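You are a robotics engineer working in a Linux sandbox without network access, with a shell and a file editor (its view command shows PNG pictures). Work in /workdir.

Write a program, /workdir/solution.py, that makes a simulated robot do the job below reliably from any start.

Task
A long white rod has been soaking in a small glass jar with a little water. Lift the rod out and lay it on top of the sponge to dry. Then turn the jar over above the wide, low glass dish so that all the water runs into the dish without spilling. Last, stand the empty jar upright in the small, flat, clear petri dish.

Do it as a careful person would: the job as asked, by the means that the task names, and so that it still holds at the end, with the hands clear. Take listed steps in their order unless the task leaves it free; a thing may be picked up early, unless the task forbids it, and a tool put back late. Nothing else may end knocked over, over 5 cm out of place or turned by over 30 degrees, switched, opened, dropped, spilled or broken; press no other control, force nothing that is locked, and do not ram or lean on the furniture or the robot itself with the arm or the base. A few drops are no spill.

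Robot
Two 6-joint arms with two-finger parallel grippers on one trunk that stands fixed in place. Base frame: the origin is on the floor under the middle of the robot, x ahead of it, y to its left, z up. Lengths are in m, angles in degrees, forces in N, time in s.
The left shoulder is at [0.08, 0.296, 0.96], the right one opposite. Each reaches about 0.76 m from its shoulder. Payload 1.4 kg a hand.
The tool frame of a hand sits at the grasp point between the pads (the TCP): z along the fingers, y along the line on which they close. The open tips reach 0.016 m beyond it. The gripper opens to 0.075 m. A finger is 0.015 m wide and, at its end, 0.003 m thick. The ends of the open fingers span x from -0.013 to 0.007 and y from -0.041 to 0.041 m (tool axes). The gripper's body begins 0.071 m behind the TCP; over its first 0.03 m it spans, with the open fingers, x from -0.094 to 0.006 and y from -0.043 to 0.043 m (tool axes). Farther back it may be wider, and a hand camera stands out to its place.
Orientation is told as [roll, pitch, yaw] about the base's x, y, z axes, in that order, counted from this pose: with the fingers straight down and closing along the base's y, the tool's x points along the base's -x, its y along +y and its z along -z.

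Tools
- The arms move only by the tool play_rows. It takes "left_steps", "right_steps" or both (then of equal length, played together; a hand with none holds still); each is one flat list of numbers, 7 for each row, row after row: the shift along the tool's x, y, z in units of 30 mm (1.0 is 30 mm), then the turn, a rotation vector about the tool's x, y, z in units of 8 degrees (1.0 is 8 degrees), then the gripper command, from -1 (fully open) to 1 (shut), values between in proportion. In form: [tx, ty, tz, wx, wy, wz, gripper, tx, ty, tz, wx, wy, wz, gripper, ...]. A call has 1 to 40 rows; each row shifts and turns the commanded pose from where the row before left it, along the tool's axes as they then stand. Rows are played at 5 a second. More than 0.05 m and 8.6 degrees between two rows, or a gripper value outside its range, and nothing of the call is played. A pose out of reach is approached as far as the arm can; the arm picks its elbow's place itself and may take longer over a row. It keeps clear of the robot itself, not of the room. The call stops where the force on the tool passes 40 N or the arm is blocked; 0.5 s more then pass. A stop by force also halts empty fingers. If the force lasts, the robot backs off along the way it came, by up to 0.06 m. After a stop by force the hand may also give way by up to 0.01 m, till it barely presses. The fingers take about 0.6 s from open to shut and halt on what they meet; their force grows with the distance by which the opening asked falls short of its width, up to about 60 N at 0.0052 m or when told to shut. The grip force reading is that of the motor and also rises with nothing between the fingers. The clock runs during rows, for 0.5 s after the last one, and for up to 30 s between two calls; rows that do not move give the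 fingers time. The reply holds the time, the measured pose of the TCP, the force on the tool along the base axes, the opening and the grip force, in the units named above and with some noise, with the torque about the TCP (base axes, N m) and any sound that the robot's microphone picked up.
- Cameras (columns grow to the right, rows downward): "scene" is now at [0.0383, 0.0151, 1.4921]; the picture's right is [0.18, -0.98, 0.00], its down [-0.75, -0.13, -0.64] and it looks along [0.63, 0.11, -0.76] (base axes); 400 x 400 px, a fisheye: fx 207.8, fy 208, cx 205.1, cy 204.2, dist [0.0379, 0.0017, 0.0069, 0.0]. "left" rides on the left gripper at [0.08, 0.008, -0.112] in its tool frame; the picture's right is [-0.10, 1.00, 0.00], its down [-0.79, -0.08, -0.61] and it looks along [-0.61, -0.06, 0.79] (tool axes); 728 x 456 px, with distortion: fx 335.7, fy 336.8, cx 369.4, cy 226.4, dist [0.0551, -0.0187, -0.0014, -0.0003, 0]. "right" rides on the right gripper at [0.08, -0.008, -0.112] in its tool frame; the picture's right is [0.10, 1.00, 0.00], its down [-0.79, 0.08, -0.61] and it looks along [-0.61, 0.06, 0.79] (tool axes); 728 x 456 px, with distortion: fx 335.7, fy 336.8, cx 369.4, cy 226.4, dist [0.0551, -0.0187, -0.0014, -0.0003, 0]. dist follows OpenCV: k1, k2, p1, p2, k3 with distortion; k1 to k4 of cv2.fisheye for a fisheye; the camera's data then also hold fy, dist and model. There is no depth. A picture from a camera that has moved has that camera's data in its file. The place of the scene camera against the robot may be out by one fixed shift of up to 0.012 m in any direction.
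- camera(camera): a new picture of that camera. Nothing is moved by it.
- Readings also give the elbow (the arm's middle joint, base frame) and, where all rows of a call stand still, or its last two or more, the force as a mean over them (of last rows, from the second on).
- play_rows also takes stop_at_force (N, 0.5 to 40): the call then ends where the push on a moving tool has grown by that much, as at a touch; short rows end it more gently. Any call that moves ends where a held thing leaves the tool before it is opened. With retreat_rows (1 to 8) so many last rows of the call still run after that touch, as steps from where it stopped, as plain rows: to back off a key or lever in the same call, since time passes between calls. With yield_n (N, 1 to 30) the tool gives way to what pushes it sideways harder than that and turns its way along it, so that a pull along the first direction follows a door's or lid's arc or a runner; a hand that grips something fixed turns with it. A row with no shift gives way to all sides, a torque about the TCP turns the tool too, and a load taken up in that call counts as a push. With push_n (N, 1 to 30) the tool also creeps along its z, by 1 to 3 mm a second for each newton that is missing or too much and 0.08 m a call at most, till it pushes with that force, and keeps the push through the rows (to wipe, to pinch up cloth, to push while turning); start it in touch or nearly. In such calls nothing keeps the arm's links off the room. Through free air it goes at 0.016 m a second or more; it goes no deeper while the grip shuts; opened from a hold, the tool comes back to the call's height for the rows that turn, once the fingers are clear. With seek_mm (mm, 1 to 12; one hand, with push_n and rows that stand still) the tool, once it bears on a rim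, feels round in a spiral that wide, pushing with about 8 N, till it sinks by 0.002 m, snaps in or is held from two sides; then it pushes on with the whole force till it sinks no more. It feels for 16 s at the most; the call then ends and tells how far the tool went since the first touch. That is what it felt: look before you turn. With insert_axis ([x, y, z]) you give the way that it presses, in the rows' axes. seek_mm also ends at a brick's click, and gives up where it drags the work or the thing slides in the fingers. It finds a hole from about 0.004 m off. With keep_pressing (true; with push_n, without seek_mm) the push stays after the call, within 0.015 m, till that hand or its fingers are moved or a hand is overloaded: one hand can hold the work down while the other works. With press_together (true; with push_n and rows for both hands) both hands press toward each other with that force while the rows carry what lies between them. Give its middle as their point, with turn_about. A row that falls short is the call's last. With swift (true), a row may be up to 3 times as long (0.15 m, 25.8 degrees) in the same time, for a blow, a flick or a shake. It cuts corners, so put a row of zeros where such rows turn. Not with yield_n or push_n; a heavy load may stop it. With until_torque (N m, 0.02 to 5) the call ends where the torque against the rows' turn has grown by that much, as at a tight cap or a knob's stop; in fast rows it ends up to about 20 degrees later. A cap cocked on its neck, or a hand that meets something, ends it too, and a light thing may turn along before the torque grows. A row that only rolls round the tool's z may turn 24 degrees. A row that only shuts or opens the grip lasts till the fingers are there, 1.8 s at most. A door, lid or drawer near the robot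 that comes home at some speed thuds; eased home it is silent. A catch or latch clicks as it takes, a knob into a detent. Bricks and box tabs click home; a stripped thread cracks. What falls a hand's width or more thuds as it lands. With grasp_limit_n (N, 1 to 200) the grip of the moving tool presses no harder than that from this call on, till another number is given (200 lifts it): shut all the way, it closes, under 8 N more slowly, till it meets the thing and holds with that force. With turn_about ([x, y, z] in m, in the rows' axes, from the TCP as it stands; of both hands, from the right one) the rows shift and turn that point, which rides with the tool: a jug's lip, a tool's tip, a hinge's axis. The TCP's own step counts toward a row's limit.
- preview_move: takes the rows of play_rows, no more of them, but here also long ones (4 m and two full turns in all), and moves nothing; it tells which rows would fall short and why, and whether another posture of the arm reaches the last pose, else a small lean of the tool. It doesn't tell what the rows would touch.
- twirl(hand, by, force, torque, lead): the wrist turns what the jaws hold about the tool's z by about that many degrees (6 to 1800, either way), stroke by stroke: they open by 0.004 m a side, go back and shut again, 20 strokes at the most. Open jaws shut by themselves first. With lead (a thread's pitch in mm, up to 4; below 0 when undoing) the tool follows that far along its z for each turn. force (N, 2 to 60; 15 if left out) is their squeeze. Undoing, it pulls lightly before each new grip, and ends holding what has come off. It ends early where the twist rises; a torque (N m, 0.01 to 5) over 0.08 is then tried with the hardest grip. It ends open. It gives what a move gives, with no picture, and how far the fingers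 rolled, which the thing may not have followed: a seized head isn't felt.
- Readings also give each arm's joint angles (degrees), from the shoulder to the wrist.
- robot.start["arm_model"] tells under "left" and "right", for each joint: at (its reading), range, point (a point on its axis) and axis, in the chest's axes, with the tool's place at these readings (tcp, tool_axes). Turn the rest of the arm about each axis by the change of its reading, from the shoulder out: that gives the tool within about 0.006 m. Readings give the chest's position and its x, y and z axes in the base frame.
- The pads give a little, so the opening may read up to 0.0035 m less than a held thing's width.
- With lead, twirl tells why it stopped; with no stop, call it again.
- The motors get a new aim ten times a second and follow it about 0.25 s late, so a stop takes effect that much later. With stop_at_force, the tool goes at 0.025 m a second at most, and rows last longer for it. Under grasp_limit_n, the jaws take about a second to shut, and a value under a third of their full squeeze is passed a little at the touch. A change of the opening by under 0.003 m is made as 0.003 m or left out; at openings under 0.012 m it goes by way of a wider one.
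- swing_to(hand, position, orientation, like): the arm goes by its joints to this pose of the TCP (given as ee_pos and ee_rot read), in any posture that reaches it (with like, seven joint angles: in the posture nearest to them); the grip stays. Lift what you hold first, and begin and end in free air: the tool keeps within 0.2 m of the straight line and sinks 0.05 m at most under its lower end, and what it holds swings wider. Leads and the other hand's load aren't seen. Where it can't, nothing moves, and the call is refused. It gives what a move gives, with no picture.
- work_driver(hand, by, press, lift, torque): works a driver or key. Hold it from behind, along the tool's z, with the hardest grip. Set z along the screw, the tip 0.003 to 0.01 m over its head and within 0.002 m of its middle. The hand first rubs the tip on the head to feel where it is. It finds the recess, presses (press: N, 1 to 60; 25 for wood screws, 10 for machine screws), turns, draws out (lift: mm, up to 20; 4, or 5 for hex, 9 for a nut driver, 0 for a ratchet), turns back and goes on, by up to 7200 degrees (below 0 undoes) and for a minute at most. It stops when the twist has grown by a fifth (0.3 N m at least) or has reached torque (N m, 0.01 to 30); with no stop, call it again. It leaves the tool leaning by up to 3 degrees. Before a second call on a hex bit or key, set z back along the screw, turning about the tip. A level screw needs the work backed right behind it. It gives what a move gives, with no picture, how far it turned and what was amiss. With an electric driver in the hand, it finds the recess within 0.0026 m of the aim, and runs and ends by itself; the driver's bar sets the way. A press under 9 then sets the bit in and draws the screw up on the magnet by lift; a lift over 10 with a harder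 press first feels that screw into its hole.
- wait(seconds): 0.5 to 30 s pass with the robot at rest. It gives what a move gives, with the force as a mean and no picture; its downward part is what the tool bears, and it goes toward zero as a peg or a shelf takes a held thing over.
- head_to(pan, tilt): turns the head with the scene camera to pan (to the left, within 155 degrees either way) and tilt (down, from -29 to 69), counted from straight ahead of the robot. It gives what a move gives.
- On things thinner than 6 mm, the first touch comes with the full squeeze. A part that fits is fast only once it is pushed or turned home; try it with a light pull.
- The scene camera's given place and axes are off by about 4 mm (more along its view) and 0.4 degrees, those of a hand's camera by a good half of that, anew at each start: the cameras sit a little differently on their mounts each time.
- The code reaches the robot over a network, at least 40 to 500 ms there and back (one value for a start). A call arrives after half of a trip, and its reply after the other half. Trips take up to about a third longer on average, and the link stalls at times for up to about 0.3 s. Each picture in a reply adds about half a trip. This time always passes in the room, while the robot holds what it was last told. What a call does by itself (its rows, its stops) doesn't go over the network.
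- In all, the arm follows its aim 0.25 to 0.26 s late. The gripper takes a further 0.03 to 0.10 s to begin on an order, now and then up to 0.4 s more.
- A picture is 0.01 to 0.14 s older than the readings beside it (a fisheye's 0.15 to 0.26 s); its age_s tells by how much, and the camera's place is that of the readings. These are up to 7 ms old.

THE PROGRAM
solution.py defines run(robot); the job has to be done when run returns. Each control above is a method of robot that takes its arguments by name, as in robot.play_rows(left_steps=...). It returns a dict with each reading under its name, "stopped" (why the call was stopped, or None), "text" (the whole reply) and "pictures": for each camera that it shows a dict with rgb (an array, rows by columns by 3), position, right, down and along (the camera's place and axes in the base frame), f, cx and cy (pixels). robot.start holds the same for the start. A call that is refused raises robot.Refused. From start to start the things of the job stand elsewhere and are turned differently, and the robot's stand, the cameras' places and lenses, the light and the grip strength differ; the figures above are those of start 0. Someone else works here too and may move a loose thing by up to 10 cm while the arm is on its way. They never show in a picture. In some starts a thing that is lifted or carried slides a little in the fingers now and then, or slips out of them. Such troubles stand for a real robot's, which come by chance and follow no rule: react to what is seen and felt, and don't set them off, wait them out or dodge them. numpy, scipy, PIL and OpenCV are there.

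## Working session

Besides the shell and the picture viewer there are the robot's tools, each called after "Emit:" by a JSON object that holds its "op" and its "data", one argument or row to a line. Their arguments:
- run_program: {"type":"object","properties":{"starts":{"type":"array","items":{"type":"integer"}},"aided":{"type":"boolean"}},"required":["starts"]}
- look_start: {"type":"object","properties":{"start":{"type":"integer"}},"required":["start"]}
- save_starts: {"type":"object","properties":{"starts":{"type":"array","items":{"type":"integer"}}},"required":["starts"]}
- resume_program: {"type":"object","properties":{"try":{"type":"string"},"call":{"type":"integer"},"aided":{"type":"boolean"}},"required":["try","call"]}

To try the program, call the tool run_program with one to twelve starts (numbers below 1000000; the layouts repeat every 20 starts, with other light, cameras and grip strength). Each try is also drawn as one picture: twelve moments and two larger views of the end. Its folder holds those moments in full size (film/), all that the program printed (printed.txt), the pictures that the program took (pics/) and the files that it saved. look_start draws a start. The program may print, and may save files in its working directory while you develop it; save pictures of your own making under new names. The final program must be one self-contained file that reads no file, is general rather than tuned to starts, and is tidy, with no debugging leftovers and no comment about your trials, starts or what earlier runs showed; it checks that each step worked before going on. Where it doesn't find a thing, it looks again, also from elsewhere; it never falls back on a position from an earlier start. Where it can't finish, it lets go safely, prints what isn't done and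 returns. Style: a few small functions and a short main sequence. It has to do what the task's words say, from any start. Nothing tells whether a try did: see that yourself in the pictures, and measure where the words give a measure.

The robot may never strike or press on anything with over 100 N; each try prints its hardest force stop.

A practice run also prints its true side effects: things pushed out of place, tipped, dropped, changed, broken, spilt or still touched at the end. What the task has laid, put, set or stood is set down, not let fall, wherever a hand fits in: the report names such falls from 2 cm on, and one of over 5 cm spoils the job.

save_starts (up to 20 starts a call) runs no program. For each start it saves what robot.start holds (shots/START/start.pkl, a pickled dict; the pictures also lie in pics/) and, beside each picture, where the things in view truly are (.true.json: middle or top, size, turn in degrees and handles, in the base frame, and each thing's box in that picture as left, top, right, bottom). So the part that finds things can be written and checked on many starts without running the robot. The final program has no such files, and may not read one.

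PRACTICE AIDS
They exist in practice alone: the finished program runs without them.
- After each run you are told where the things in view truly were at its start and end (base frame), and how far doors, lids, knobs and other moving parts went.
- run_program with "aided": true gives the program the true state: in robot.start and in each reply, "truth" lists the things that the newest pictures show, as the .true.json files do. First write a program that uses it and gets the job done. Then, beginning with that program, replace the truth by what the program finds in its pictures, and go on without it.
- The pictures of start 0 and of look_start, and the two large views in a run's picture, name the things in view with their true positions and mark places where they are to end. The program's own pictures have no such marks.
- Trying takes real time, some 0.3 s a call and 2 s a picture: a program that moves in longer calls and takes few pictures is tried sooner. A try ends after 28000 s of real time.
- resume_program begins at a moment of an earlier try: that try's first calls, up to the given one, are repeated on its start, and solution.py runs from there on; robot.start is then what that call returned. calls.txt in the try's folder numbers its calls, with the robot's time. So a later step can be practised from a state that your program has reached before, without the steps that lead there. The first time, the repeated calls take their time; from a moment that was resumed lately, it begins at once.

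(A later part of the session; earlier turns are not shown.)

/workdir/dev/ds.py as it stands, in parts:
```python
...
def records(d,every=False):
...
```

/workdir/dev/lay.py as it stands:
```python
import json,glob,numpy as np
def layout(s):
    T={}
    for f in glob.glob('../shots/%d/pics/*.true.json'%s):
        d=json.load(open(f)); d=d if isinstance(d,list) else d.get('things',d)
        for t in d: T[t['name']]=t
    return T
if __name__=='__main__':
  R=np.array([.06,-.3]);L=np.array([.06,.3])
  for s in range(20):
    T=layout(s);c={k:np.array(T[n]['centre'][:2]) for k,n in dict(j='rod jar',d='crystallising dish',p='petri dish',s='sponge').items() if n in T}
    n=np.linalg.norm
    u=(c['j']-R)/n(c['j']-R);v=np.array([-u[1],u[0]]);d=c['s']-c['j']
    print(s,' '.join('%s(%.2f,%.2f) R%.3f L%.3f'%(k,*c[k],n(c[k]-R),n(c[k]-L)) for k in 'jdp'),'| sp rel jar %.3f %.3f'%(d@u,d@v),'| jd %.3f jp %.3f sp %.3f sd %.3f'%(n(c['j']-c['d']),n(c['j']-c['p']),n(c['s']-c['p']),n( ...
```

```bash
cd /workdir/dev; cat p5_job.py
```

```text
# ---------------------------------------------------------------- looking

# to the left of the place looked at, back from it and above it
VIEWPOINTS = [(0, 0.2, 0.23), (-0.12, 0.27, 0.25), (0.03, 0.21, 0.23), (0.14, 0.27, 0.25),
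              (-0.04, 0.24, 0.26), (-0.24, 0.25, 0.25), (0, 0.32, 0.28), (0, 0.18, 0.23)]


def scan(arm):
    """Follow the larger things with the head's camera; those that it shows in their places."""
    picture = arm.robot.camera(camera="scene")["pictures"]["scene"]
    view = View("scene", picture, partial(nudged, (np.array(picture["position"]), np.eye(3))))
    centres, radii = arm.balls(arm.q[None], arm.gap, NOTHING)
    view.hide(centres[0], radii)
    names = [name for name in ("sponge", "dish", "jar") if name != arm.holding]
    return [name for name in names if arm.world.locate(view, name, roam=True, shown=0.5)]


def look(arm, name, **options):
    """Whether the hand's camera shows a thing where it was believed to be; the others in view help."""
    view = arm.view()
    for other in THINGS:
        if other != name and other in arm.world.known and other not in ROD_PLACES:
            arm.world.locate(view, other)
    return arm.world.locate(view, name, **options)


def lookout(arm, xy, aside, back, height):
    """A pose from which the hand's camera sees a place below the fingers."""
    xy = xy + aside * level(arm.toward(xy) + np.pi / 2)[:2]
    azimuth = arm.toward(xy)
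    poses = [(at(xy, height) - (back + more) * level(azimuth), facing(azimuth, (54 - 90 * more) * DEG))
             for more in sorted(np.arange(-0.1, 0.3, 0.02), key=abs)]
    return next((pose for pose in poses if arm.reaches(pose)), None)


def spot(arm, name, viewpoints=VIEWPOINTS):
    """Look for a thing, from one viewpoint after another, until two pictures agree on its place."""
    world = arm.world
    if not arm.holding:
        arm.open()
    for count, viewpoint in enumerate(viewpoints):
        if count == len(viewpoints) // 2 and len(viewpoints) > 4:
            world.known.discard(name)
        placed_by_host = THINGS[name][2][0] == 0
        pose = lookout(arm, world[name][:2] if name in world.known or placed_by_host else WORKPLACE, *viewpoint)
        if pose:
            arm.travel(pose)
            scan(arm)
            if look(arm, name, roam=True):
                return True
    world.known.discard(name)
    return False


def find(arm, *names):
    for name in names:
        need(spot(arm, name), "the %s wasn't found" % name)


def confirm(arm, name, shown=0.7):
    """Make sure that a thing hasn't moved; if it doesn't show from here, look from elsewhere and come back."""
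    before, here = arm.world[name], arm.pose(arm.goal)
    if not look(arm, name, shown=shown):
        find(arm, name)
        need((abs(arm.world[name] - before) < np.maximum(THINGS[name][3], 0.02) / 2).all(), "the %s has moved" % name)
        arm.travel(here, speed=0.1)


def find_rod(arm):
    """Which of its three places the rod is in; where it was last known to be is tried first."""
    for name in sorted(ROD_PLACES, key=lambda name: name not in arm.world.known):
        if spot(arm, name, VIEWPOINTS if name == "rod on table" else VIEWPOINTS[:4]):
            return name
    raise Trouble("the rod wasn't found")


def gauge_jar(arm):
    """See how the jar now sits in the fingers, with the jar's own frame standing in for the room."""
    view, (pos, axes) = arm.view(), tool_pose(arm.side, arm.q)
    view.pivot, twist = at(np.zeros(2)) + arm.hold[0], arm.hold[1] @ axes.T
    view.eye, view.axes, view.q = view.pivot + twist @ (view.eye - pos), twist @ view.axes, None
    mean, cov = np.zeros(8), np.diag([0.002, 0.002, 0.003, 0.7 * DEG, 3 * DEG, 0.1 * DEG, 1e-5, 1e-5]) ** 2
    guess, score = search(view, held_jar_outline, mean, cov, shown=1.0)
    if score > 0.4:
        guess = refine(view, held_jar_outline, guess, mean, cov)[0]
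        arm.hold = arm.hold[0] + guess[:3], turn(guess[3:6]) @ arm.hold[1]


# ---------------------------------------------------------------- the rod

def best(options):
    """Of tuples that begin with a merit, the one with the highest, or None."""
    return max(options, key=lambda option: option[0], default=None)


def rod_frame(along, spin):
    """Axes with x along the rod and, if there is no spin about it, z on its upper side."""
    return Rotation.from_euler("ZYX", [bearing(along), -np.arcsin(along[2]), spin]).as_matrix()


def rod_grasps(arm, name):
    """Merit, pose and hold of the ways to pinch the rod near one end."""
    middle, along = rod_axis(name, arm.world[name])
    ends, slants, depth = ([-1], [0], 0.0) if name == "rod in jar" else ([-1, 1], range(-45, 46, 15), 0.011)
    for end, slant, spin in itertools.product(ends, slants, range(-180, 180, 6)):
        axes = turn([0, slant * DEG, 0]) @ np.diag([1.0, -1.0, -1.0])
        hold = np.array([0.028 - ROD_HALF, 0, 0]) - depth * axes[:, 2], axes
        pose = placed(middle, rod_frame(end * along, spin * DEG), hold)
        if arm.reaches(pose, backed(pose, 0.06)):
            room = arm.room([pose, backed(pose, 0.03)], arm.world.posts(name), 0.026)
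            if room > -0.006:
                yield 100 * min(room, 0.01) - abs(arm.readings([pose])[0, 4]) - abs(slant) * DEG, pose, hold


def take_rod(arm):
    name = next(name for name in ROD_PLACES if name in arm.world.known)
    for approach in (arm.travel, arm.reach):
        plan = best(rod_grasps(arm, name))
        need(plan, "the rod can't be reached", OutOfReach)
        approach(backed(plan[1], 0.06))
        arm.settle(0.003)
        confirm(arm, name)
    _, pose, hold = best(rod_grasps(arm, name)) or plan
    arm.open(0.026)
    arm.reach(pose)
    arm.grasp("rod", hold, 2 * ROD_R)
    if name == "rod in jar":
        draw_out(arm, ROD_HALF - hold[0][0])
    else:
        arm.move(raised(pose, 0.05), speed=0.06)


def draw_out(arm, length):
    """Lead the rod's lower end straight to the middle of the jar's mouth and above it."""
    (pos, axes), tip = arm.pose(arm.q), at(arm.world["jar"], JAR_H + 0.03)
    ends = [facing(bearing(axes[:, 2]), pitch * DEG) for pitch in range(0, -31, -5)]
    end = next((end for end in ends if arm.reaches((tip - length * end[:, 0], end))), ends[-1])
    arm.move(*[(p - length * a[:, 0], a) for p, a in line((pos + length * axes[:, 0], axes), (tip, end))], speed=0.08)


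def over(pose, point):
    """The pose turned alike whose fingers point at a point from above the jar's height."""
    return point + 0.01 * pose[1][:, 0] + 0.11 * pose[1][:, 2] / pose[1][2, 2], pose[1]


def rod_layings(arm, point, *bed):
    """Merit and axes of the ways to lay the rod there; it should leave the hand room at the jar later."""
    world = arm.world
    later = [placed(at(world[name]), turn(arm.toward(world[name]) * UP), jar_hold(32 * DEG, 0.065))
             for name in ("jar", "petri dish")]
    later += [backed(pose, 0.04) for pose in later]
    posts = world.posts(*bed) + [(*world["petri dish"], PETRI_R, JAR_H)]
    for azimuth in np.arange(0, 360, 10) * DEG:
        merit = 60 * min(arm.room(later, rod_posts(point, level(azimuth)), OPEN), 0.025)
        merit += 0.3 * abs(np.cos(azimuth - world["sponge"][2]))
        for spin in np.arange(-45, 46, 5) * DEG:
            frame = rod_frame(level(azimuth), spin)
            pose = placed(point, frame, arm.hold)
            if pose[1][2, 2] < -0.55 and arm.reaches(pose, over(pose, point)):
                room = min(arm.room([pose], posts[1:], 0.03, arm.cargo()), arm.room([pose], posts, 0.03) + 0.02)
                if room > 0.005:
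                    yield merit + 100 * min(room, 0.025) - abs(spin) - 0.5 * abs(arm.readings([pose])[0, 4]), frame


def lay_rod(arm):
    world = arm.world
    scan(arm)

    def top():
        return at(world["sponge"], SPONGE_H + ROD_R)
    plan = best(rod_layings(arm, top(), "sponge"))
    need(plan, "the sponge can't be reached", OutOfReach)
    frame = plan[1]
    arm.travel(over(placed(top(), frame, arm.hold), top()))
    confirm(arm, "sponge", shown=0.5)
    arm.move(raised(placed(top(), frame, arm.hold), 0.1), speed=0.08)
    arm.reach(raised(placed(top(), frame, arm.hold), 0.025), speed=0.08)
    confirm(arm, "sponge", shown=0.3)
    release_rod(arm, raised(placed(top(), frame, arm.hold), 0.005))
    world.put("rod on sponge", [0, 0, 0, 0, bearing(frame[:, 0])], doubt=0.6)


def release_rod(arm, pose):
    """Let go just above the rod's bed: a rod that is pressed down shoves the sponge aside."""
    arm.reach(pose, speed=0.03)
    arm.open(0.014)
    arm.open(0.03)
    arm.move(backed(pose, 0.04), raised(backed(pose, 0.04), 0.05), speed=0.08)


# ---------------------------------------------------------------- the jar

# the hand's roll, pitch and swing in degrees, and its room over the dish in mm
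POUR = np.array([(0, 30, 0, 40), (25, 25, 0, 40), (50, 20, 0, 45), (72, 15, 0, 30), (87, 15, 0, 30), (101, 15, 0, 33),
                 (111, 13, 0, 45), (111, -2, 0, 45), (118, -15, 20, 40), (129, -27, 32, 40)]) * [DEG, DEG, DEG, 0.001]


def jar_hold(pitch, height):
    axes = facing(0, pitch)
    return height * UP + 0.004 * axes[:, 2], axes


def jar_stance(arm, point, hold, *but):
    """Merit (nearly the room) and axes of the best way in and out for a hand on a jar that stands there."""
    options = [(-1.0, None)]
    for swing in np.arange(-30, 31, 5) * DEG:
        frame = turn((arm.toward(point) + swing) * UP)
        way = [backed(placed(point, frame, hold), back) for back in (0, 0.03, 0.06)]
        if arm.reaches(*way, raised(way[0], 0.02), margin=DEG):
            options.append((min(arm.room(way, arm.world.posts("jar", *but), OPEN), 0.016) - 0.008 * abs(swing), frame))
    return best(options)


def petri_floor(world):
    return at(world["petri dish"], PETRI_FLOOR)


def jar_grasps(arm):
    """Merit, hold and axes of the ways to take the jar. A full one is held low, to keep the fingers dry."""
    world = arm.world
    heights = (0.065, 0.07, 0.075) if world.jar_is_full else (0.065, 0.075, 0.085, 0.093, 0.099)
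    for pitch, height in itertools.product(np.arange(19, 41, 3) * DEG, heights):
        hold = jar_hold(pitch, height)
        here, frame = jar_stance(arm, at(world["jar"]), hold)
        there = jar_stance(arm, petri_floor(world), hold)[0]
        if here > 0.002 and (pour_path(arm, hold) if world.jar_is_full else there > 0.005):
            yield here + 0.6 * max(there, 0) - 0.3 * height - 0.01 * abs(pitch - 34 * DEG), hold, frame


def take_jar(arm):
    world = arm.world
    find(arm, "jar")
    plan = best(jar_grasps(arm))
    need(plan, "the jar can't be taken to its next place", OutOfReach)
    _, hold, frame = plan
    for approach, back in ((arm.travel, 0.09), (arm.reach, 0.05)):
        approach(backed(placed(at(world["jar"]), frame, hold), back))
        arm.settle(0.003)
        confirm(arm, "jar")
    pose = placed(at(world["jar"]), frame, hold)
    arm.reach(backed(pose, 0.045))
    arm.reach(pose, speed=0.04)
    arm.grasp("jar", hold, 2 * JAR_R)
    gauge_jar(arm)
    arm.bear(FULL_JAR if world.jar_is_full else EMPTY_JAR)
    arm.move(raised(pose, 0.025), speed=0.06)


def pour_pose(arm, hold, roll, pitch, swing, room, short):
    """The pose for a stage of the pour with the jar's lip that far short of the dish's middle."""
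    azimuth = arm.toward(arm.world["dish"])
    lip = at(arm.world["dish"], 0.2) - short * level(azimuth) - 0.015 * level(azimuth + np.pi / 2)
    axes = facing(azimuth + swing, pitch, -roll)
    frame = axes @ hold[1].T
    downhill = unit(frame[:, 2] * frame[2, 2] - UP)
    pose = placed(lip - JAR_H * frame[:, 2] - JAR_R * np.sin(roll) * downhill, frame, hold)
    for _ in range(4):
        pose = raised(pose, room - arm.room([pose], arm.world.posts("jar"), 2 * JAR_R, cargo_balls("jar", hold)))
    return pose


def pour_path(arm, hold):
    """The poses of the pour, as near the dish's middle as the arm gets; none if that isn't near enough."""
    def nearest(stage, least, most):
        poses = (pour_pose(arm, hold, *stage, short) for short in np.arange(least, most + 0.001, 0.01))
        return next((pose for pose in poses if arm.reaches(pose, margin=DEG)), None)
    for short in np.arange(0, 0.061, 0.01):
        path = [nearest(stage, short, short) for stage in POUR[3:8]]
        if all(path):
            path = [nearest(stage, short, 0.2) for stage in POUR[:3]] + path
            return all(path) and path + [pose for pose in (nearest(stage, short, 0.06) for stage in POUR[8:]) if pose]
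    return None


def pour(arm):
    path = pour_path(arm, arm.hold)
    need(path, "the dish can't be reached", OutOfReach)
    arm.travel(backed(raised(path[0], 0.03), 0.05), speed=0.1)
    confirm(arm, "dish", shown=0.35)
    gauge_jar(arm)
    path = pour_path(arm, arm.hold) or path
    try:
        arm.move(*path[:3], spin=20 * DEG)
        arm.settle(0.006)
        arm.move(*path[3:7], spin=10.5 * DEG, load=EMPTY_JAR)
        arm.move(*path[7:], spin=20 * DEG)
        arm.robot.wait(seconds=2)
        arm.world.jar_is_full = (arm.pose(arm.q)[1] @ arm.hold[1].T)[2, 2] > np.cos(100 * DEG)
    finally:
        stage = np.argmin([np.linalg.norm(q - arm.goal) for q in arm.readings(path)])
        arm.move(*path[stage::-1])


def set_down(arm, point, frame):
    """Lower the jar and give off its weight: the soft arm then sinks, unless the jar stands."""
    pose, weight = placed(point, frame, arm.hold), arm.load
    for attempt in range(3):
        arm.bear(weight)
        arm.move(pose, speed=0.015)
        height = arm.pose(arm.q)[0][2]
        arm.bear(0.0)
        sunk = height - arm.pose(arm.q)[0][2]
        if sunk < 0.009:
            break
        pose = raised(pose, -sunk)
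    need(sunk < 0.009, "the jar didn't come to stand")
    pos, axes = arm.pose(arm.q)
    arm.open()
    arm.world.put("jar", (pos - axes @ arm.hold[1].T @ arm.hold[0])[:2], doubt=0.3)
    arm.move(*line((pos, axes), backed((pos, axes), 0.08)), speed=0.06)


def stand_jar(arm):
    world = arm.world
    need(jar_stance(arm, petri_floor(world), arm.hold)[0] > -0.01, "the petri dish can't be reached", OutOfReach)
    find(arm, "petri dish")
    gauge_jar(arm)
    room, frame = jar_stance(arm, petri_floor(world), arm.hold)
    need(room > 0.002, "the petri dish can't be reached", OutOfReach)
    for approach, back in ((arm.travel, 0.05), (arm.reach, 0.0)):
        approach(backed(raised(placed(petri_floor(world), frame, arm.hold), 0.025), back))
        arm.settle(0.003)
        confirm(arm, "petri dish", shown=0.4)
    gauge_jar(arm)
    arm.reach(raised(placed(petri_floor(world), frame, arm.hold), 0.018))
    set_down(arm, petri_floor(world), frame)


# ---------------------------------------------------------------- the job

def let_go(arm):
    """Put whatever is held on a free spot of the table, near the jar's last place."""
    world = arm.world
    others = [world[name][:2] for name in ("sponge", "dish", "petri dish") if name in world.known]
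    spots = [world["jar"] + share * (other - world["jar"]) for share in (0, 0.25, 0.5, 0.75) for other in others]
    if arm.holding == "rod":
        points = [at(xy, 0.02) for xy in spots]
        plan = best((merit, frame, point) for point in points for merit, frame in rod_layings(arm, point))
        need(plan, "no free spot for the rod")
        arm.travel(raised(placed(plan[2], plan[1], arm.hold), 0.1))
        release_rod(arm, placed(plan[2], plan[1], arm.hold))
        world.put("rod on table", [*plan[2][:2], bearing(plan[1][:, 0]), np.pi / 2])
    elif arm.holding == "jar":
        points = [at(xy) for xy in spots if clearance(at(xy, 0.005)[None], JAR_R, world.posts()[1:]) > 0.01]
        plan = best((*jar_stance(arm, point, arm.hold), point) for point in points[:3] or [at(world["jar"])])
        need(plan[1] is not None, "no free spot for the jar")
        arm.travel(backed(raised(placed(plan[2], plan[1], arm.hold), 0.025), 0.05), speed=0.1)
        arm.reach(raised(placed(plan[2], plan[1], arm.hold), 0.02), within=0.003)
        set_down(arm, plan[2], plan[1])


def park(arm):
    arm.open()
    arm.travel((ARM_BASE[arm.side] + [0.22, 0, 0.14], facing(0, 55 * DEG)))


def rod_is_drying(arm):
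    return not arm.holding and find_rod(arm) == "rod on sponge"


def dry_rod(arm):
    if not arm.holding:
        take_rod(arm)
    lay_rod(arm)


def jar_is_empty(arm):
    return not arm.world.jar_is_full


def empty_jar(arm):
    if not arm.holding:
        take_jar(arm)
    pour(arm)


def jar_is_in_petri_dish(arm):
    if arm.holding:
        return False
    find(arm, "jar", "petri dish")
    return np.linalg.norm(arm.world["jar"] - arm.world["petri dish"]) < PETRI_R - JAR_R + 0.003


def put_jar_in_petri_dish(arm):
    if not arm.holding:
        take_jar(arm)
    stand_jar(arm)


def achieve(arms, is_done, act):
    """Act until the check passes. What is out of reach calls for a new hold, or for the other arm."""
    complaint = "it didn't hold"
    for attempt in range(8, -1, -1):
        try:
            if is_done(arms[0]):
                return
            if attempt:
                act(arms[0])
        except OutOfReach as trouble:
            complaint = trouble
            if arms[0].holding:
                let_go(arms[0])
            else:
                park(arms[0])
                arms.reverse()
        except Trouble as trouble:
            complaint = trouble
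    raise Trouble(complaint)


STEPS = [("lay the rod on the sponge", rod_is_drying, dry_rod),
         ("empty the jar into the wide dish", jar_is_empty, empty_jar),
         ("stand the jar in the petri dish", jar_is_in_petri_dish, put_jar_in_petri_dish),
         ("see that the rod still lies on the sponge", rod_is_drying, dry_rod)]


def run(robot):
    world = World()
    arms = [Arm(robot, world, side) for side in ("right", "left")]
    left_to_do = list(STEPS)
    try:
        robot.head_to(pan=0, tilt=45)
        scan(arms[0])
        find(arms[0], "sponge", "petri dish", "dish", "jar")
        while left_to_do:
            achieve(arms, *left_to_do[0][1:])
            left_to_do.pop(0)
    except (Trouble, robot.Refused) as trouble:
        print("Not done: %s (%s)." % ("; ".join(step[0] for step in left_to_do), trouble))
    try:
        let_go(arms[0])
        park(arms[0])
    except (Trouble, robot.Refused) as trouble:
        print("The hand isn't clear: %s." % trouble)
```

```bash
cd /workdir/dev; cat dbg.py; cat ds.py; cat pin.py; cat v.sh; cat hs.py; ls -la . ../runs
```

```text
# ======================= practice logging (not part of the final program)
import pickle as _pickle, traceback as _tb, sys as _sys
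_run = run
_OUT = open('dbg.txt', 'w')
def _p(*a): print(*a, file=_OUT, flush=True)
_LOG = []
np.set_printoptions(precision=3, suppress=True, linewidth=170)
_NM = {'sponge': 'sponge', 'jar': 'rod jar', 'dish': 'crystallising dish', 'petri dish': 'petri dish', 'rod on table': 'white stirring rod'}
_W = []; _S = []; _A = []; _SC = []
def _stack():
    f = _sys._getframe(2); st = []
    while f and f.f_code.co_name != 'run': st.append(f.f_code.co_name); f = f.f_back
    return st
class _Spy:
    def __init__(s, robot):
        s.r = robot; s.start = robot.start; s.Refused = robot.Refused; s.T = {}; s.n = 0; s.clock = 0; s.note(robot.start); s.last = None
    def note(s, r):
        s.clock = r.get('clock', s.clock)
        for t in r.get('truth', []):
            old = s.T.get(t['name'])
            if old and (np.abs(np.subtract(old['centre'], t['centre'])).max() > 0.0015 or abs((old.get('tilt') or 0) - (t.get('tilt') or 0)) > 1):
                _p('    ~', s.n, t['name'][-8:], t['centre'], 'tilt', t.get('tilt'))
            elif old: continue
            s.T[t['name']] = t
        for l in r['text'].split('\n'):
            if not l.startswith(('clock', 'left_', 'right_', 'chest', 'head pan', 'right joints allow', 'left joints allow', 'taken', 'stops so far')): _p('    !', s.n, l[:200])
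    def __getattr__(s, name):
        def call(**k):
            st = _stack()
            top = [f for f in st[::-1] if f not in ('achieve', 'play', 'move', 'call', 'mind', '_s', 'view', '<listcomp>', 'settle', 'reach', 'open', 'travel', 'scan', 'look', 'gauge_jar', '_g', 'bear', 'grasp', 'renew_aim', 'confirm')]
            if top != s.last: _p('==', s.n + 1, s.clock, '>'.join(top)); s.last = top
            if _FAULT: k = _FAULT(s, name, k, st) or k
            r = getattr(s.r, name)(**k); s.n += 1; s.note(r)
            _LOG.append(dict(n=s.n, name=name, args=k, reply=r, stack=st, mean=_W[0].mean.copy(), cov=_W[0].cov.copy(), known=set(_W[0].known), holds={a.side: (a.holding, a.hold) for a in _A}))
            return r
        return call
_init = World.__init__
def _i(self): _init(self); _W[:] = [self]
World.__init__ = _i
_ainit = Arm.__init__
def _ai(self, *a): _ainit(self, *a); _A.append(self)
Arm.__init__ = _ai
_search = search
def search(*a, **k):
    r = _search(*a, **k); _SC.append(round(float(r[1]), 2)); return r
_locate = World.locate
def _l(self, view, name, *a, **k):
    _SC.clear(); before = self[name].copy()
    ok = _locate(self, view, name, *a, **k)
    t = _S[0].T.get(_NM.get(name))
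    _p('  loc', _S[0].n, view.name, name, 'OK' if ok else '--' if (before == self[name]).all() else 'JUMP', _SC, self[name], ((self[name][:2] - t['centre'][:2]) * 1000).round() if t else '')
    return ok
World.locate = _l
_gauge = gauge_jar
def gauge_jar(arm, *a):
    _SC.clear(); r = _gauge(arm, *a); pos, axes = arm.pose(arm.q); fr = axes @ arm.hold[1].T; c = pos - fr @ arm.hold[0] + .055 * fr[:, 2]
    _p('  gauge', _S[0].n, _SC, r, 'hold', (arm.hold[0] * 1000).round(1), 'pitch %.1f roll %.1f' % (np.degrees(-np.arcsin(arm.hold[1][2, 2])), np.degrees(np.arcsin(arm.hold[1][2, 1]))), 'jar at', c, 'tilt %.1f' % np.degrees(np.arccos(fr[2, 2])))
    return r
_settle = Arm.settle
def _s(self, within=0.0015):
    n = _S[0].n; _settle(self, within)
    pos = tool_pose(self.side, np.array([self.goal, self.q]))[0]
    _p('  settle', n, _S[0].n - n, 'left', ((pos[1] - pos[0]) * 1000).round(1), 'q', np.degrees(self.q).round())
Arm.settle = _s
_tinit = Trouble.__init__
def _t(self, *a): Exception.__init__(self, *a); _p('TROUBLE', _S[0].n, *a); print('trouble at', _S[0].n, *a)
Trouble.__init__ = _t
_FAULT = None
def run(robot):
    spy = _Spy(robot); _S[:] = [spy]
    try: _run(spy)
    except Exception: _tb.print_exc(file=_OUT); print(_tb.format_exc()[-300:])
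    _pickle.dump((robot.start, _LOG), open('log.pkl', 'wb'))
    _OUT.flush()
"""records: one per picture of the logged runs (new program)"""
import pickle,glob,re,numpy as np,sol
from sol import *
NM={'sponge':'sponge','jar':'rod jar','dish':'crystallising dish','petri dish':'petri dish','rod':'white stirring rod'}
def qof(r,side):
    axes=Rotation.from_euler("xyz",r[side+"_ee_rot"],degrees=True).as_matrix()@FINGERS_DOWN
    return joints(side,np.array(r[side+"_ee_pos"]),axes)
def records(d,every=False):
    st,L=pickle.load(open(d+'/log.pkl','rb'))
    q={};gap={};T={}
    def note(r):
        for side in ('left','right'):
            if side+'_ee_pos' in r: q[side]=qof(r,side);gap[side]=r[side+'_finger_gap']
        for t in r.get('truth',[]):
            for k,n in NM.items():
                if t['name']==n: T[k]=t
    note(st);home=dict(q)
    for i,e in enumerate(L):
        note(e['reply'])
        if e['name']=='camera' or every:
            c=e['args'].get('camera'); nxt=L[min(i+1,len(L)-1)]
            yield dict(home=home,run=d,n=e['n'],name=e['name'],cam=c,pic=e['reply']['pictures'][c] if c else None,q=q.get(c),qs=dict(q),gap=dict(gap),stack=e['stack'],mean=e['mean'],cov=e['cov'],mean2=nxt['mean'],cov2=nxt['cov'],known=e['known'],known2=nxt['known'],holds=e['holds'],holds2=nxt['holds'],T=dict(T),reply=e['reply'])
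def world(r,after=False):
    w=World();w.mean[:]=r['mean2' if after else 'mean'];w.cov[:]=r['cov2' if after else 'cov'];w.known=set(r['known2' if after else 'known']);return w
def draw(v,outline,g,im=None,col=(255,0,0),scale=1):
    im=np.ascontiguousarray(v.lens['rgb'] if im is None else im).copy()
    if im.shape[0]==v.lens['rgb'].shape[0] and scale>1: im=cv2.resize(im,None,fx=scale,fy=scale,interpolation=cv2.INTER_CUBIC)
    for u in v.trace(outline,g[None])[0][0]:
        if np.isfinite(u).all() and abs(u).max()<1e4: cv2.circle(im,(int(round((u[0]+.5)*scale-.5)),int(round((u[1]+.5)*scale-.5))),1,col,-1)
    return im
def up(v,im): return im if v.name=='scene' else im[::-1,::-1]

def carrier(r,side=None):
    side=side or r['cam'];q=r['qs'][side];h=r['home'][side]
    def f(e):
        p,a=tool_pose(side,q+e);return p+tool_pose(side,h)[0]-tool_pose(side,h+e)[0],a
    return f
def view(r):
    if r['cam']=='scene': return View('scene',r['pic'],partial(nudged,(np.array(r['pic']['position']),np.eye(3))))
    return View(r['cam'],r['pic'],carrier(r))
"""replay the pictures with the things pinned to the truth; keeps the carrier's errors for each picture"""
import sys,os
from ds import *
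from multiprocessing import Pool
def one(d):
    if os.path.exists(d+'/pin.pkl'): return
    out={};w=World();last={}
    for r in records(d):
        side=r['cam'];v=view(r);held=[h[0] for h in r['holds'].values()]
        if side!='scene':
            drift=0.15*DEG+0.01*np.linalg.norm(r['q']-last.get(side,r['q']));last[side]=r['q'];w.loosen(side,drift*np.array([.5,.6,.8,1,1,1]))
        for n in ('sponge','dish','jar','petri dish'):
            if n in held or n not in r['T'] or n not in r['known2'] or (n=='petri dish' and side=='scene'): continue
            p=list(r['T'][n]['centre'][:2])+([r['mean2'][20]] if n=='sponge' else [])
            w.set(n,p,np.diag([.0005,.0005,.03][:len(p)])**2);w.known.add(n)
            w.locate(v,n,shown=.6)
        s=SLOTS[side];out[r['n']]=(w[side],w.cov[np.ix_(s,s)])
    pickle.dump(out,open(d+'/pin.pkl','wb'));print(d,np.degrees(w['right']).round(1),(w['scene'][:3]*1e3).round())
if __name__=='__main__':
    with Pool(2) as p: p.map(one,sys.argv[1:],1)
# usage: v.sh run from to [pattern of loc lines to keep]
awk -v a=$2 -v b=$3 '{n=0; for(i=1;i<=3;i++) if($i ~ /^[0-9]+$/){n=$i;break}; if(n>=a && n<=b) print}' /workdir/runs/$1/dbg.txt | awk -v p="${4:-NOTHING}" '!/^  loc/ || $0 ~ p' | sed 's/put_jar_in_petri_dish/PUT/; s/jar_is_in_petri_dish/IS_IN/; s/  */ /g' | cut -c1-140
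import sys,pickle,numpy as np
from sol import *
np.set_printoptions(precision=1,suppress=True,linewidth=170)
for d in sys.argv[1:]:
    st,L=pickle.load(open(d+'/log.pkl','rb')); print(d)
    for e in L:
        r=e['reply']
        for side in ('right','left'):
            h,hold=e['holds'][side]
            if h!='jar' or side+'_ee_pos' not in r or e['name']=='camera': continue
            t=[t for t in r.get('truth',[]) if t['name']=='rod jar']
            if not t: continue
            axes=Rotation.from_euler("xyz",r[side+"_ee_rot"],degrees=True).as_matrix()@FINGERS_DOWN
            q=joints(side,np.array(r[side+"_ee_pos"]),axes)
            pos,ax=tool_pose(side,q+e['mean'][SLOTS[side]])
            c=np.array(t[0]['centre'])
            bel=(0.055*UP-hold[0])@hold[1]
            print(e['n'],'t%.0f'%r['clock'],e['stack'][-2][:8],[s for s in e['stack'] if s in('pour','set_down','spot','stand_jar')][:1],'jar in tool',((c-pos)@ax*1000),'believed',bel*1000,'tilt',t[0].get('tilt'),'gap %.1f'%(r[side+'_finger_gap']*1000),'F',r[side+'_finger_force'])
.:
total 588
drwxr-xr-x 3 agent agent   4096 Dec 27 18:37 .
drwxr-xr-x 7 agent agent   4096 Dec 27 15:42 ..
-rw-r--r-- 1 agent agent    631 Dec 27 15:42 base_exp.py
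-rw-r--r-- 1 agent agent    143 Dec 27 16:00 build.sh
-rw-r--r-- 1 agent agent    836 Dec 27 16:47 d1.py
-rw-r--r-- 1 agent agent    417 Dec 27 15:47 data.py
-rw-r--r-- 1 agent agent   4009 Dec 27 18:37 dbg.py
-rw-r--r-- 1 agent agent   2338 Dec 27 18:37 ds.py
-rw-r--r-- 1 agent agent   1330 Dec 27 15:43 e1.py
-rw-r--r-- 1 agent agent   2338 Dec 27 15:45 e2.py
-rw-r--r-- 1 agent agent   1243 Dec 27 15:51 e3.py
-rw-r--r-- 1 agent agent   2035 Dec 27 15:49 em.py
-rw-r--r-- 1 agent agent    920 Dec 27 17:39 ev1.py
-rw-r--r-- 1 agent agent   2827 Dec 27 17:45 ev2.py
-rw-r--r-- 1 agent agent    827 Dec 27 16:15 ex.py
-rw-r--r-- 1 agent agent 181492 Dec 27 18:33 fe.pkl
-rw-r--r-- 1 agent agent   1153 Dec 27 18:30 fe.py
-rw-r--r-- 1 agent agent   2547 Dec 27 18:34 fm.py
-rw-r--r-- 1 agent agent    770 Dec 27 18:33 fm2.py
-rw-r--r-- 1 agent agent   2401 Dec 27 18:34 fm3.py
-rw-r--r-- 1 agent agent   2695 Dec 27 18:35 fm4.py
-rw-r--r-- 1 agent agent    966 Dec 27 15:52 g3.py
-rw-r--r-- 1 agent agent    726 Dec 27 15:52 g4.py
-rw-r--r-- 1 agent agent 120259 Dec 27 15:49 gt.pkl
-rw-r--r-- 1 agent agent   6221 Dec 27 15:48 gt.py
-rw-r--r-- 1 agent agent   1469 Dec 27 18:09 gt2.py
-rw-r--r-- 1 agent agent   1264 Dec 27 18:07 gv.py
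-rw-r--r-- 1 agent agent   1067 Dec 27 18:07 hs.py
-rw-r--r-- 1 agent agent   1449 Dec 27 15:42 k.py
-rw-r--r-- 1 agent agent   2351 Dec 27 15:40 kin.py
-rw-r--r-- 1 agent agent    824 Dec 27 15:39 kin0.py
-rw-r--r-- 1 agent agent    805 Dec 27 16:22 lay.py
-rw-r--r-- 1 agent agent   1194 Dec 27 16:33 lg.py
-rw-r--r-- 1 agent agent    789 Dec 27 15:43 mont.py
drwxr-xr-x 2 agent agent   4096 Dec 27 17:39 old
-rw-r--r-- 1 agent agent   5555 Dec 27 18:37 p1_geo.py
-rw-r--r-- 1 agent agent  11133 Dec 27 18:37 p2_vis.py
-rw-r--r-- 1 agent agent   4933 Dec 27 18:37 p3_world.py
-rw-r--r-- 1 agent agent  10299 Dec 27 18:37 p4_arm.py
-rw-r--r-- 1 agent agent  18442 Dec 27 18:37 p5_job.py
-rw-r--r-- 1 agent agent   1145 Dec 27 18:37 pin.py
-rw-r--r-- 1 agent agent    692 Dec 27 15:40 pour0.py
-rw-r--r-- 1 agent agent   1908 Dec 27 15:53 prof.py
-rw-r--r-- 1 agent agent    694 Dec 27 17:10 sl.py
-rw-r--r-- 1 agent agent  50362 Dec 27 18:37 sol.py
-rw-r--r-- 1 agent agent    939 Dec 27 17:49 st.py
-rw-r--r-- 1 agent agent   1142 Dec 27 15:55 t1.py
-rw-r--r-- 1 agent agent   1702 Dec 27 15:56 t2.py
-rw-r--r-- 1 agent agent   1865 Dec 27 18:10 tp.py
-rw-r--r-- 1 agent agent    327 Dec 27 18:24 v.sh
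-rw-r--r-- 1 agent agent   2064 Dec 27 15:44 vis.py

../runs:
total 308
drwxr-xr-x 77 agent agent 4096 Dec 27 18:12 .
drwxr-xr-x  7 agent agent 4096 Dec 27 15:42 ..
drwxr-xr-x  3 agent agent 4096 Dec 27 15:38 002_start1
drwxr-xr-x  4 agent agent 4096 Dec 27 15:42 003_start5
drwxr-xr-x  4 agent agent 4096 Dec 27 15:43 004_start5
drwxr-xr-x  4 agent agent 4096 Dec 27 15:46 005_start0
drwxr-xr-x  4 agent agent 4096 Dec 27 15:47 005_start1
drwxr-xr-x  4 agent agent 4096 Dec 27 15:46 005_start10
drwxr-xr-x  4 agent agent 4096 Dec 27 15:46 005_start11
drwxr-xr-x  4 agent agent 4096 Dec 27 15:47 005_start2
drwxr-xr-x  4 agent agent 4096 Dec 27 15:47 005_start3
drwxr-xr-x  4 agent agent 4096 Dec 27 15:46 005_start4
drwxr-xr-x  4 agent agent 4096 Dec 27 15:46 005_start5
drwxr-xr-x  4 agent agent 4096 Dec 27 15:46 005_start6
drwxr-xr-x  4 agent agent 4096 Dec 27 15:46 005_start7
drwxr-xr-x  4 agent agent 4096 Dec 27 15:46 005_start8
drwxr-xr-x  4 agent agent 4096 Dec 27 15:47 005_start9
drwxr-xr-x  4 agent agent 4096 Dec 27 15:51 006_start7
drwxr-xr-x  4 agent agent 4096 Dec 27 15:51 007_start7
drwxr-xr-x  4 agent agent 4096 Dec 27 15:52 008_start7
drwxr-xr-x  4 agent agent 4096 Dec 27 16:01 009_start5
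drwxr-xr-x  4 agent agent 4096 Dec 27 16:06 010_start5
drwxr-xr-x  3 agent agent 4096 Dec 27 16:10 011_start5
drwxr-xr-x  3 agent agent 4096 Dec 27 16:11 012_start5
drwxr-xr-x  4 agent agent 4096 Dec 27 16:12 013_start5
drwxr-xr-x  4 agent agent 4096 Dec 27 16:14 014_start5
drwxr-xr-x  3 agent agent 4096 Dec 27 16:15 015_start5
drwxr-xr-x  3 agent agent 4096 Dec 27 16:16 016_start5
drwxr-xr-x  3 agent agent 4096 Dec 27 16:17 017_start5
drwxr-xr-x  3 agent agent 4096 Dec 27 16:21 018_start5
drwxr-xr-x  4 agent agent 4096 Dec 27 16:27 019_start5
drwxr-xr-x  4 agent agent 4096 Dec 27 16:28 020_start5
drwxr-xr-x  3 agent agent 4096 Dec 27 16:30 021_start5
drwxr-xr-x  3 agent agent 4096 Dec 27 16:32 022_start5
drwxr-xr-x  4 agent agent 4096 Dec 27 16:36 023_start5
drwxr-xr-x  3 agent agent 4096 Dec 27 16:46 024_start5
drwxr-xr-x  4 agent agent 4096 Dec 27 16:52 025_start5
drwxr-xr-x  4 agent agent 4096 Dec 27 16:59 026_start0
drwxr-xr-x  4 agent agent 4096 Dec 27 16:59 026_start1
drwxr-xr-x  4 agent agent 4096 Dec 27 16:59 026_start2
drwxr-xr-x  4 agent agent 4096 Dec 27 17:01 026_start4
drwxr-xr-x  4 agent agent 4096 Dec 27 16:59 026_start6
drwxr-xr-x  4 agent agent 4096 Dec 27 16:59 026_start7
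drwxr-xr-x  4 agent agent 4096 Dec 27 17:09 027_start10
drwxr-xr-x  4 agent agent 4096 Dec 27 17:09 027_start11
drwxr-xr-x  4 agent agent 4096 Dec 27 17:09 027_start12
drwxr-xr-x  4 agent agent 4096 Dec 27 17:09 027_start13
drwxr-xr-x  4 agent agent 4096 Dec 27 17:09 027_start14
drwxr-xr-x  4 agent agent 4096 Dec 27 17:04 027_start15
drwxr-xr-x  4 agent agent 4096 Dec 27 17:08 027_start16
drwxr-xr-x  4 agent agent 4096 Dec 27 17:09 027_start18
drwxr-xr-x  4 agent agent 4096 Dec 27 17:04 027_start19
drwxr-xr-x  4 agent agent 4096 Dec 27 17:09 027_start20
drwxr-xr-x  4 agent agent 4096 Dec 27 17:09 027_start8
drwxr-xr-x  4 agent agent 4096 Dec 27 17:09 027_start9
drwxr-xr-x  4 agent agent 4096 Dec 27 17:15 028_start21
drwxr-xr-x  4 agent agent 4096 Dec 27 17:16 028_start25
drwxr-xr-x  4 agent agent 4096 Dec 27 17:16 028_start28
drwxr-xr-x  4 agent agent 4096 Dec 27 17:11 028_start29
drwxr-xr-x  4 agent agent 4096 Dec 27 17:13 028_start30
drwxr-xr-x  4 agent agent 4096 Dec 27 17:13 028_start31
drwxr-xr-x  4 agent agent 4096 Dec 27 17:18 028_start32
drwxr-xr-x  4 agent agent 4096 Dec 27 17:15 028_start33
drwxr-xr-x  4 agent agent 4096 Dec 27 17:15 028_start34
drwxr-xr-x  4 agent agent 4096 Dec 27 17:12 028_start35
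drwxr-xr-x  4 agent agent 4096 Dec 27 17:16 028_start37
drwxr-xr-x  4 agent agent 4096 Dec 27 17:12 028_start39
drwxr-xr-x  4 agent agent 4096 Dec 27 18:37 029_start0
drwxr-xr-x  4 agent agent 4096 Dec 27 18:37 029_start1
drwxr-xr-x  4 agent agent 4096 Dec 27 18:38 029_start2
drwxr-xr-x  4 agent agent 4096 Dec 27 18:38 029_start3
drwxr-xr-x  4 agent agent 4096 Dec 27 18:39 030_start10
drwxr-xr-x  4 agent agent 4096 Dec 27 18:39 030_start17
drwxr-xr-x  4 agent agent 4096 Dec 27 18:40 030_start2
drwxr-xr-x  4 agent agent 4096 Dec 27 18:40 030_start3
drwxr-xr-x  4 agent agent 4096 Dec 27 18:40 030_start5
drwxr-xr-x  4 agent agent 4096 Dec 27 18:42 030_start8
```

```bash
cd /workdir/dev; ls -la ../runs/029_*/pin.pkl ../runs/030_*/pin.pkl; cat gv.py gt2.py tp.py; ps aux | grep pin.py | head
```

```text
-rw-r--r-- 1 agent agent 17942 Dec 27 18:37 ../runs/029_start0/pin.pkl
-rw-r--r-- 1 agent agent 18752 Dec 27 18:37 ../runs/029_start1/pin.pkl
-rw-r--r-- 1 agent agent 28877 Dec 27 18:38 ../runs/029_start2/pin.pkl
-rw-r--r-- 1 agent agent 13487 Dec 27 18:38 ../runs/029_start3/pin.pkl
-rw-r--r-- 1 agent agent 27257 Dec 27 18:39 ../runs/030_start10/pin.pkl
-rw-r--r-- 1 agent agent 23207 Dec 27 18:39 ../runs/030_start17/pin.pkl
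-rw-r--r-- 1 agent agent 36572 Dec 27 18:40 ../runs/030_start2/pin.pkl
-rw-r--r-- 1 agent agent 27662 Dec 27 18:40 ../runs/030_start3/pin.pkl
-rw-r--r-- 1 agent agent 21587 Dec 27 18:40 ../runs/030_start5/pin.pkl
-rw-r--r-- 1 agent agent 71850 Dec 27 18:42 ../runs/030_start8/pin.pkl
import sys,pickle,numpy as np,cv2
from sol import *
from mont import mont
def gauges(d):
    st,L=pickle.load(open(d+'/log.pkl','rb'))
    for i,e in enumerate(L):
        if e['name']=='camera' and 'gauge_jar' in e['stack']:
            side=e['args']['camera']; r=e['reply']
            k=i
            while side+'_ee_pos' not in L[k]['reply']: k-=1
            rr=L[k]['reply']
            axes=Rotation.from_euler("xyz",rr[side+"_ee_rot"],degrees=True).as_matrix()@FINGERS_DOWN
            q=joints(side,np.array(rr[side+"_ee_pos"]),axes)
            yield e['n'],side,r['pictures'][side],q,e['holds'][side][1],L[i+1]['holds'][side][1]
def jview(side,pic,q,hold):
    view=View(side,pic,q);pos,axes=tool_pose(side,q)
    view.pivot, twist = at(np.zeros(2)) + hold[0], hold[1] @ axes.T
    view.eye, view.axes, view.q = view.pivot + twist @ (view.eye - pos), twist @ view.axes, None
    return view
if __name__=='__main__':
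    from ds import draw
    ims=[];lab=[]
    for d in sys.argv[1:]:
        for n,side,pic,q,h0,h1 in gauges(d):
            v=jview(side,pic,q,h1)
            im=draw(v,held_jar_outline,np.zeros(8))[::-1,::-1][150:,200:540]
            ims.append(im);lab.append('%s %d %.1f'%(d[-3:],n,h1[0][2]*1000))
    mont(ims,'/tmp/a.png',5,lab)
import sys,numpy as np,cv2
from sol import *
from gv import gauges,jview
from ds import draw
from mont import mont
np.set_printoptions(precision=1,suppress=True,linewidth=170)
def make(kind):
    def o(place,eye):
        c=glass_outline(place, eye, JAR_R, JAR_H*0.6, JAR_FLOOR, SHADE)[:3]
        i=glass_outline(place, eye, JAR_R-WALL, JAR_H*0.6, JAR_FLOOR, SHADE)[:2]
        near=bearing(eye-at(place))
        b=[(arc(at(place,0),0.030,near-1.1,near+1.1,13),SHADE)]
        return {0:c+b,1:c+b+i,2:c[:2]+i}[kind]
    return o
ims=[];lab=[]
for d in sys.argv[1:]:
    G=list(gauges(d)); holds={}
    for n,side,pic,q,h0,h1 in G:
        out=[]
        for key in (0,1,2):
            o=make(key)
            fresh=abs(h0[0][1])<1e-9
            h=h0 if fresh or key not in holds else holds[key]
            v=jview(side,pic,q,h)
            mean, cov = np.zeros(8), np.diag([0.002, 0.002, 0.003 if key<2 else 1e-5, 0.7 * DEG, 3 * DEG, 0.1 * DEG, 1e-5, 1e-5]) ** 2
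            g,s=search(v,o,mean,cov,shown=1)
            g=refine(v,o,g,mean,cov)[0]
            h=holds[key]=h[0] + g[:3], turn(g[3:6]) @ h[1]
            base=(-h[0])@h[1]
            out.append('%.2f %s p%.1f r%.1f'%(s,h[0]*1000,np.degrees(-np.arcsin(h[1][2,2])),np.degrees(np.arcsin(h[1][2,1]))))
            if key==1: ims.append(draw(jview(side,pic,q,h),o,np.zeros(8))[::-1,::-1][150:,200:540]);lab.append('%s %d'%(d[-3:],n))
        print(d[-3:],n,' | '.join(out))
mont(ims,'/tmp/a.png',5,lab)
import time,sys
from sol import *
from lay import layout
np.set_printoptions(precision=3,suppress=True,linewidth=170)
class R: start={s+k:v for s,y in (('right',-.3),('left',.3)) for k,v in (('_ee_rot',[0,0,0]),('_ee_pos',[.3,y,.9]),('_finger_gap',.07))}
def setup(s):
    T=layout(s);w=World()
    for k,n in {'jar':'rod jar','dish':'crystallising dish','petri dish':'petri dish'}.items(): w.put(k,T[n]['centre'][:2])
    w.put('sponge',[*T['sponge']['centre'][:2],np.radians(T['sponge'].get('yaw') or 0)]);w.put('rod in jar',[0,0,-45*DEG,ROD_LEAN])
    return w,Arm(R,w,'right'),Arm(R,w,'left')
def desc(a,point,hold,frame):
    pose=placed(point,frame,hold);return 'p%.0f h%.3f sw%.0f'%(-np.degrees(np.arcsin(hold[1][2,2])),hold[0][2]-.004*hold[1][2,2],np.degrees(bearing(frame[:,0])-a.toward(point)))
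if __name__=='__main__':
  for s in map(int,sys.argv[1:]) if sys.argv[1:] else range(20):
    t=time.time();w,a,l=setup(s)
    g=best(rod_grasps(a,'rod in jar'));row='%d rod %s'%(s,np.degrees(a.readings([g[1]])[0]).round().astype(int))
    a.holding,a.hold='rod',g[2];w.known.discard('rod in jar');top=at(w['sponge'],.036)
    m,fr=best(rod_layings(a,top,'sponge'));row+=' lay m%.1f az%.0f %s'%(m,np.degrees(bearing(fr[:,0])),np.degrees(a.readings([placed(top,fr,a.hold)])[0]).round().astype(int))
    a.holding=None;w.put('rod on sponge',[0,0,0,0,bearing(fr[:,0])])
    for arm,full in ((a,True),(l,True),(a,False)):
        w.jar_is_full=full;p=best(jar_grasps(arm))
        if not p: row+=' | %s none'%arm.side;continue
        here=jar_stance(arm,at(w['jar']),p[1]);there=jar_stance(arm,petri_floor(w),p[1])
        row+=' | %s %s here %.0f there %.0f'%(arm.side,desc(arm,at(w['jar']),p[1],p[2]),here[0]*1e3,there[0]*1e3)
        if full: path=pour_path(arm,p[1]);row+=' n%d'%len(path)
        if there[0]>.005:break
    print(row,'%.0fs'%(time.time()-t))
agent     5234  0.0  0.0   4320  2644 ?        S    18:54   0:00 grep pin.py
```

```bash
cd /workdir/dev; cat > gl.py <<'E'
import sys
from ds import *
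from mont import mont
ims=[];lab=[]
for d in sys.argv[1:]:
    for r in records(d):
        if r['cam'] in('left','right') and r['holds'][r['cam']][0]=='jar':
            h=r['holds'][r['cam']][1]
            print(d[-6:],r['n'],r['stack'][1:4],(h[0]*1000).round(),round(np.degrees(-np.arcsin(h[1][2,2]))),r['gap'][r['cam']])
E
python3 gl.py ../runs/030_start2 ../runs/030_start3 ../runs/030_start5; cat mont.py
```

```text
start2 64 ['gauge_jar', 'gauge_jar', 'take_jar'] [ 3.  0. 63.] 37 0.0624
start2 68 ['look', 'confirm', 'pour'] [ 3.  2. 62.] 37 0.0614
start2 71 ['look', 'spot', 'find'] [ 3.  2. 62.] 37 0.0614
start2 73 ['gauge_jar', 'gauge_jar', 'pour'] [ 3.  2. 62.] 37 0.0608
start2 132 ['gauge_jar', 'gauge_jar', 'take_jar'] [ 4.  0. 91.] 25 0.0627
start2 157 ['gauge_jar', 'gauge_jar', 'take_jar'] [ 4.  0. 91.] 25 0.0636
start2 182 ['gauge_jar', 'gauge_jar', 'take_jar'] [ 4.  0. 91.] 25 0.0627
start2 187 ['look', 'spot', 'find'] [ 4.  2. 91.] 25 0.0627
start2 188 ['gauge_jar', 'gauge_jar', 'stand_jar'] [ 4.  2. 91.] 25 0.0627
start2 190 ['look', 'confirm', 'stand_jar'] [ 3.  2. 91.] 25 0.0623
start2 193 ['look', 'spot', 'find'] [ 3.  2. 91.] 25 0.0623
start2 196 ['look', 'confirm', 'stand_jar'] [ 3.  2. 91.] 25 0.0623
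start2 199 ['look', 'spot', 'find'] [ 3.  2. 91.] 25 0.0623
start2 201 ['gauge_jar', 'gauge_jar', 'stand_jar'] [ 3.  2. 91.] 25 0.0623
start3 65 ['gauge_jar', 'gauge_jar', 'take_jar'] [ 3.  0. 63.] 34 0.0648
start3 69 ['look', 'confirm', 'pour'] [ 4.  2. 67.] 33 0.0648
start3 72 ['look', 'spot', 'find'] [ 4.  2. 67.] 33 0.0648
start3 75 ['look', 'spot', 'find'] [ 4.  2. 67.] 33 0.0648
start3 78 ['look', 'spot', 'find'] [ 4.  2. 67.] 33 0.0648
start3 80 ['gauge_jar', 'gauge_jar', 'pour'] [ 4.  2. 67.] 33 0.0648
start3 122 ['gauge_jar', 'gauge_jar', 'take_jar'] [ 4.  0. 97.] 25 0.0626
start3 127 ['look', 'spot', 'find'] [ 3.  1. 97.] 26 0.0626
start3 128 ['gauge_jar', 'gauge_jar', 'stand_jar'] [ 3.  1. 97.] 26 0.0626
start3 130 ['look', 'confirm', 'stand_jar'] [ 4.  1. 97.] 26 0.0626
start3 133 ['look', 'spot', 'find'] [ 4.  1. 97.] 26 0.0626
start3 137 ['look', 'confirm', 'stand_jar'] [ 4.  1. 97.] 26 0.0626
start3 140 ['look', 'spot', 'find'] [ 4.  1. 97.] 26 0.0626
start3 142 ['gauge_jar', 'gauge_jar', 'stand_jar'] [ 4.  1. 97.] 26 0.0626
start5 61 ['gauge_jar', 'gauge_jar', 'take_jar'] [ 3.  0. 67.] 40 0.0626
start5 65 ['look', 'confirm', 'pour'] [ 4. -1. 68.] 40 0.0623
start5 68 ['look', 'spot', 'find'] [ 4. -1. 68.] 40 0.0623
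start5 71 ['look', 'spot', 'find'] [ 4. -1. 68.] 40 0.0623
start5 74 ['look', 'spot', 'find'] [ 4. -1. 68.] 40 0.0623
start5 77 ['look', 'spot', 'find'] [ 4. -1. 68.] 40 0.0623
start5 79 ['gauge_jar', 'gauge_jar', 'pour'] [ 4. -1. 68.] 40 0.0623
start5 89 ['look', 'spot', 'find'] [ 5. -1. 75.] 41 0.0623
start5 90 ['gauge_jar', 'gauge_jar', 'stand_jar'] [ 5. -1. 75.] 41 0.0623
start5 93 ['look', 'confirm', 'stand_jar'] [ 5. -1. 75.] 42 0.0623
start5 96 ['look', 'confirm', 'stand_jar'] [ 5. -1. 75.] 42 0.0623
start5 97 ['gauge_jar', 'gauge_jar', 'stand_jar'] [ 5. -1. 75.] 42 0.0623
import sys,numpy as np,glob
from PIL import Image,ImageDraw
def mont(ims,out,cols=2,labels=None):
    h=max(i.shape[0] for i in ims);w=max(i.shape[1] for i in ims)
    rows=-(-len(ims)//cols);M=np.zeros((rows*h,cols*w,3),np.uint8)
    for k,i in enumerate(ims):
        if i.ndim==2:i=np.dstack([i]*3)
        M[k//cols*h:k//cols*h+i.shape[0],k%cols*w:k%cols*w+i.shape[1]]=i[...,:3]
    I=Image.fromarray(M);d=ImageDraw.Draw(I)
    if labels:
        for k,l in enumerate(labels): d.text((k%cols*w+3,k//cols*h+3),l,fill=(255,0,0))
    I.save(out)
if __name__=='__main__':
    fs=sys.argv[3:]
    ims=[np.array(Image.open(f).convert('RGB')) for f in fs]
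    ims=[i[::-1,::-1] if i.shape[1]==728 else i for i in ims]
    mont(ims,sys.argv[1],int(sys.argv[2]),[f.split('/')[-1] for f in fs])
```

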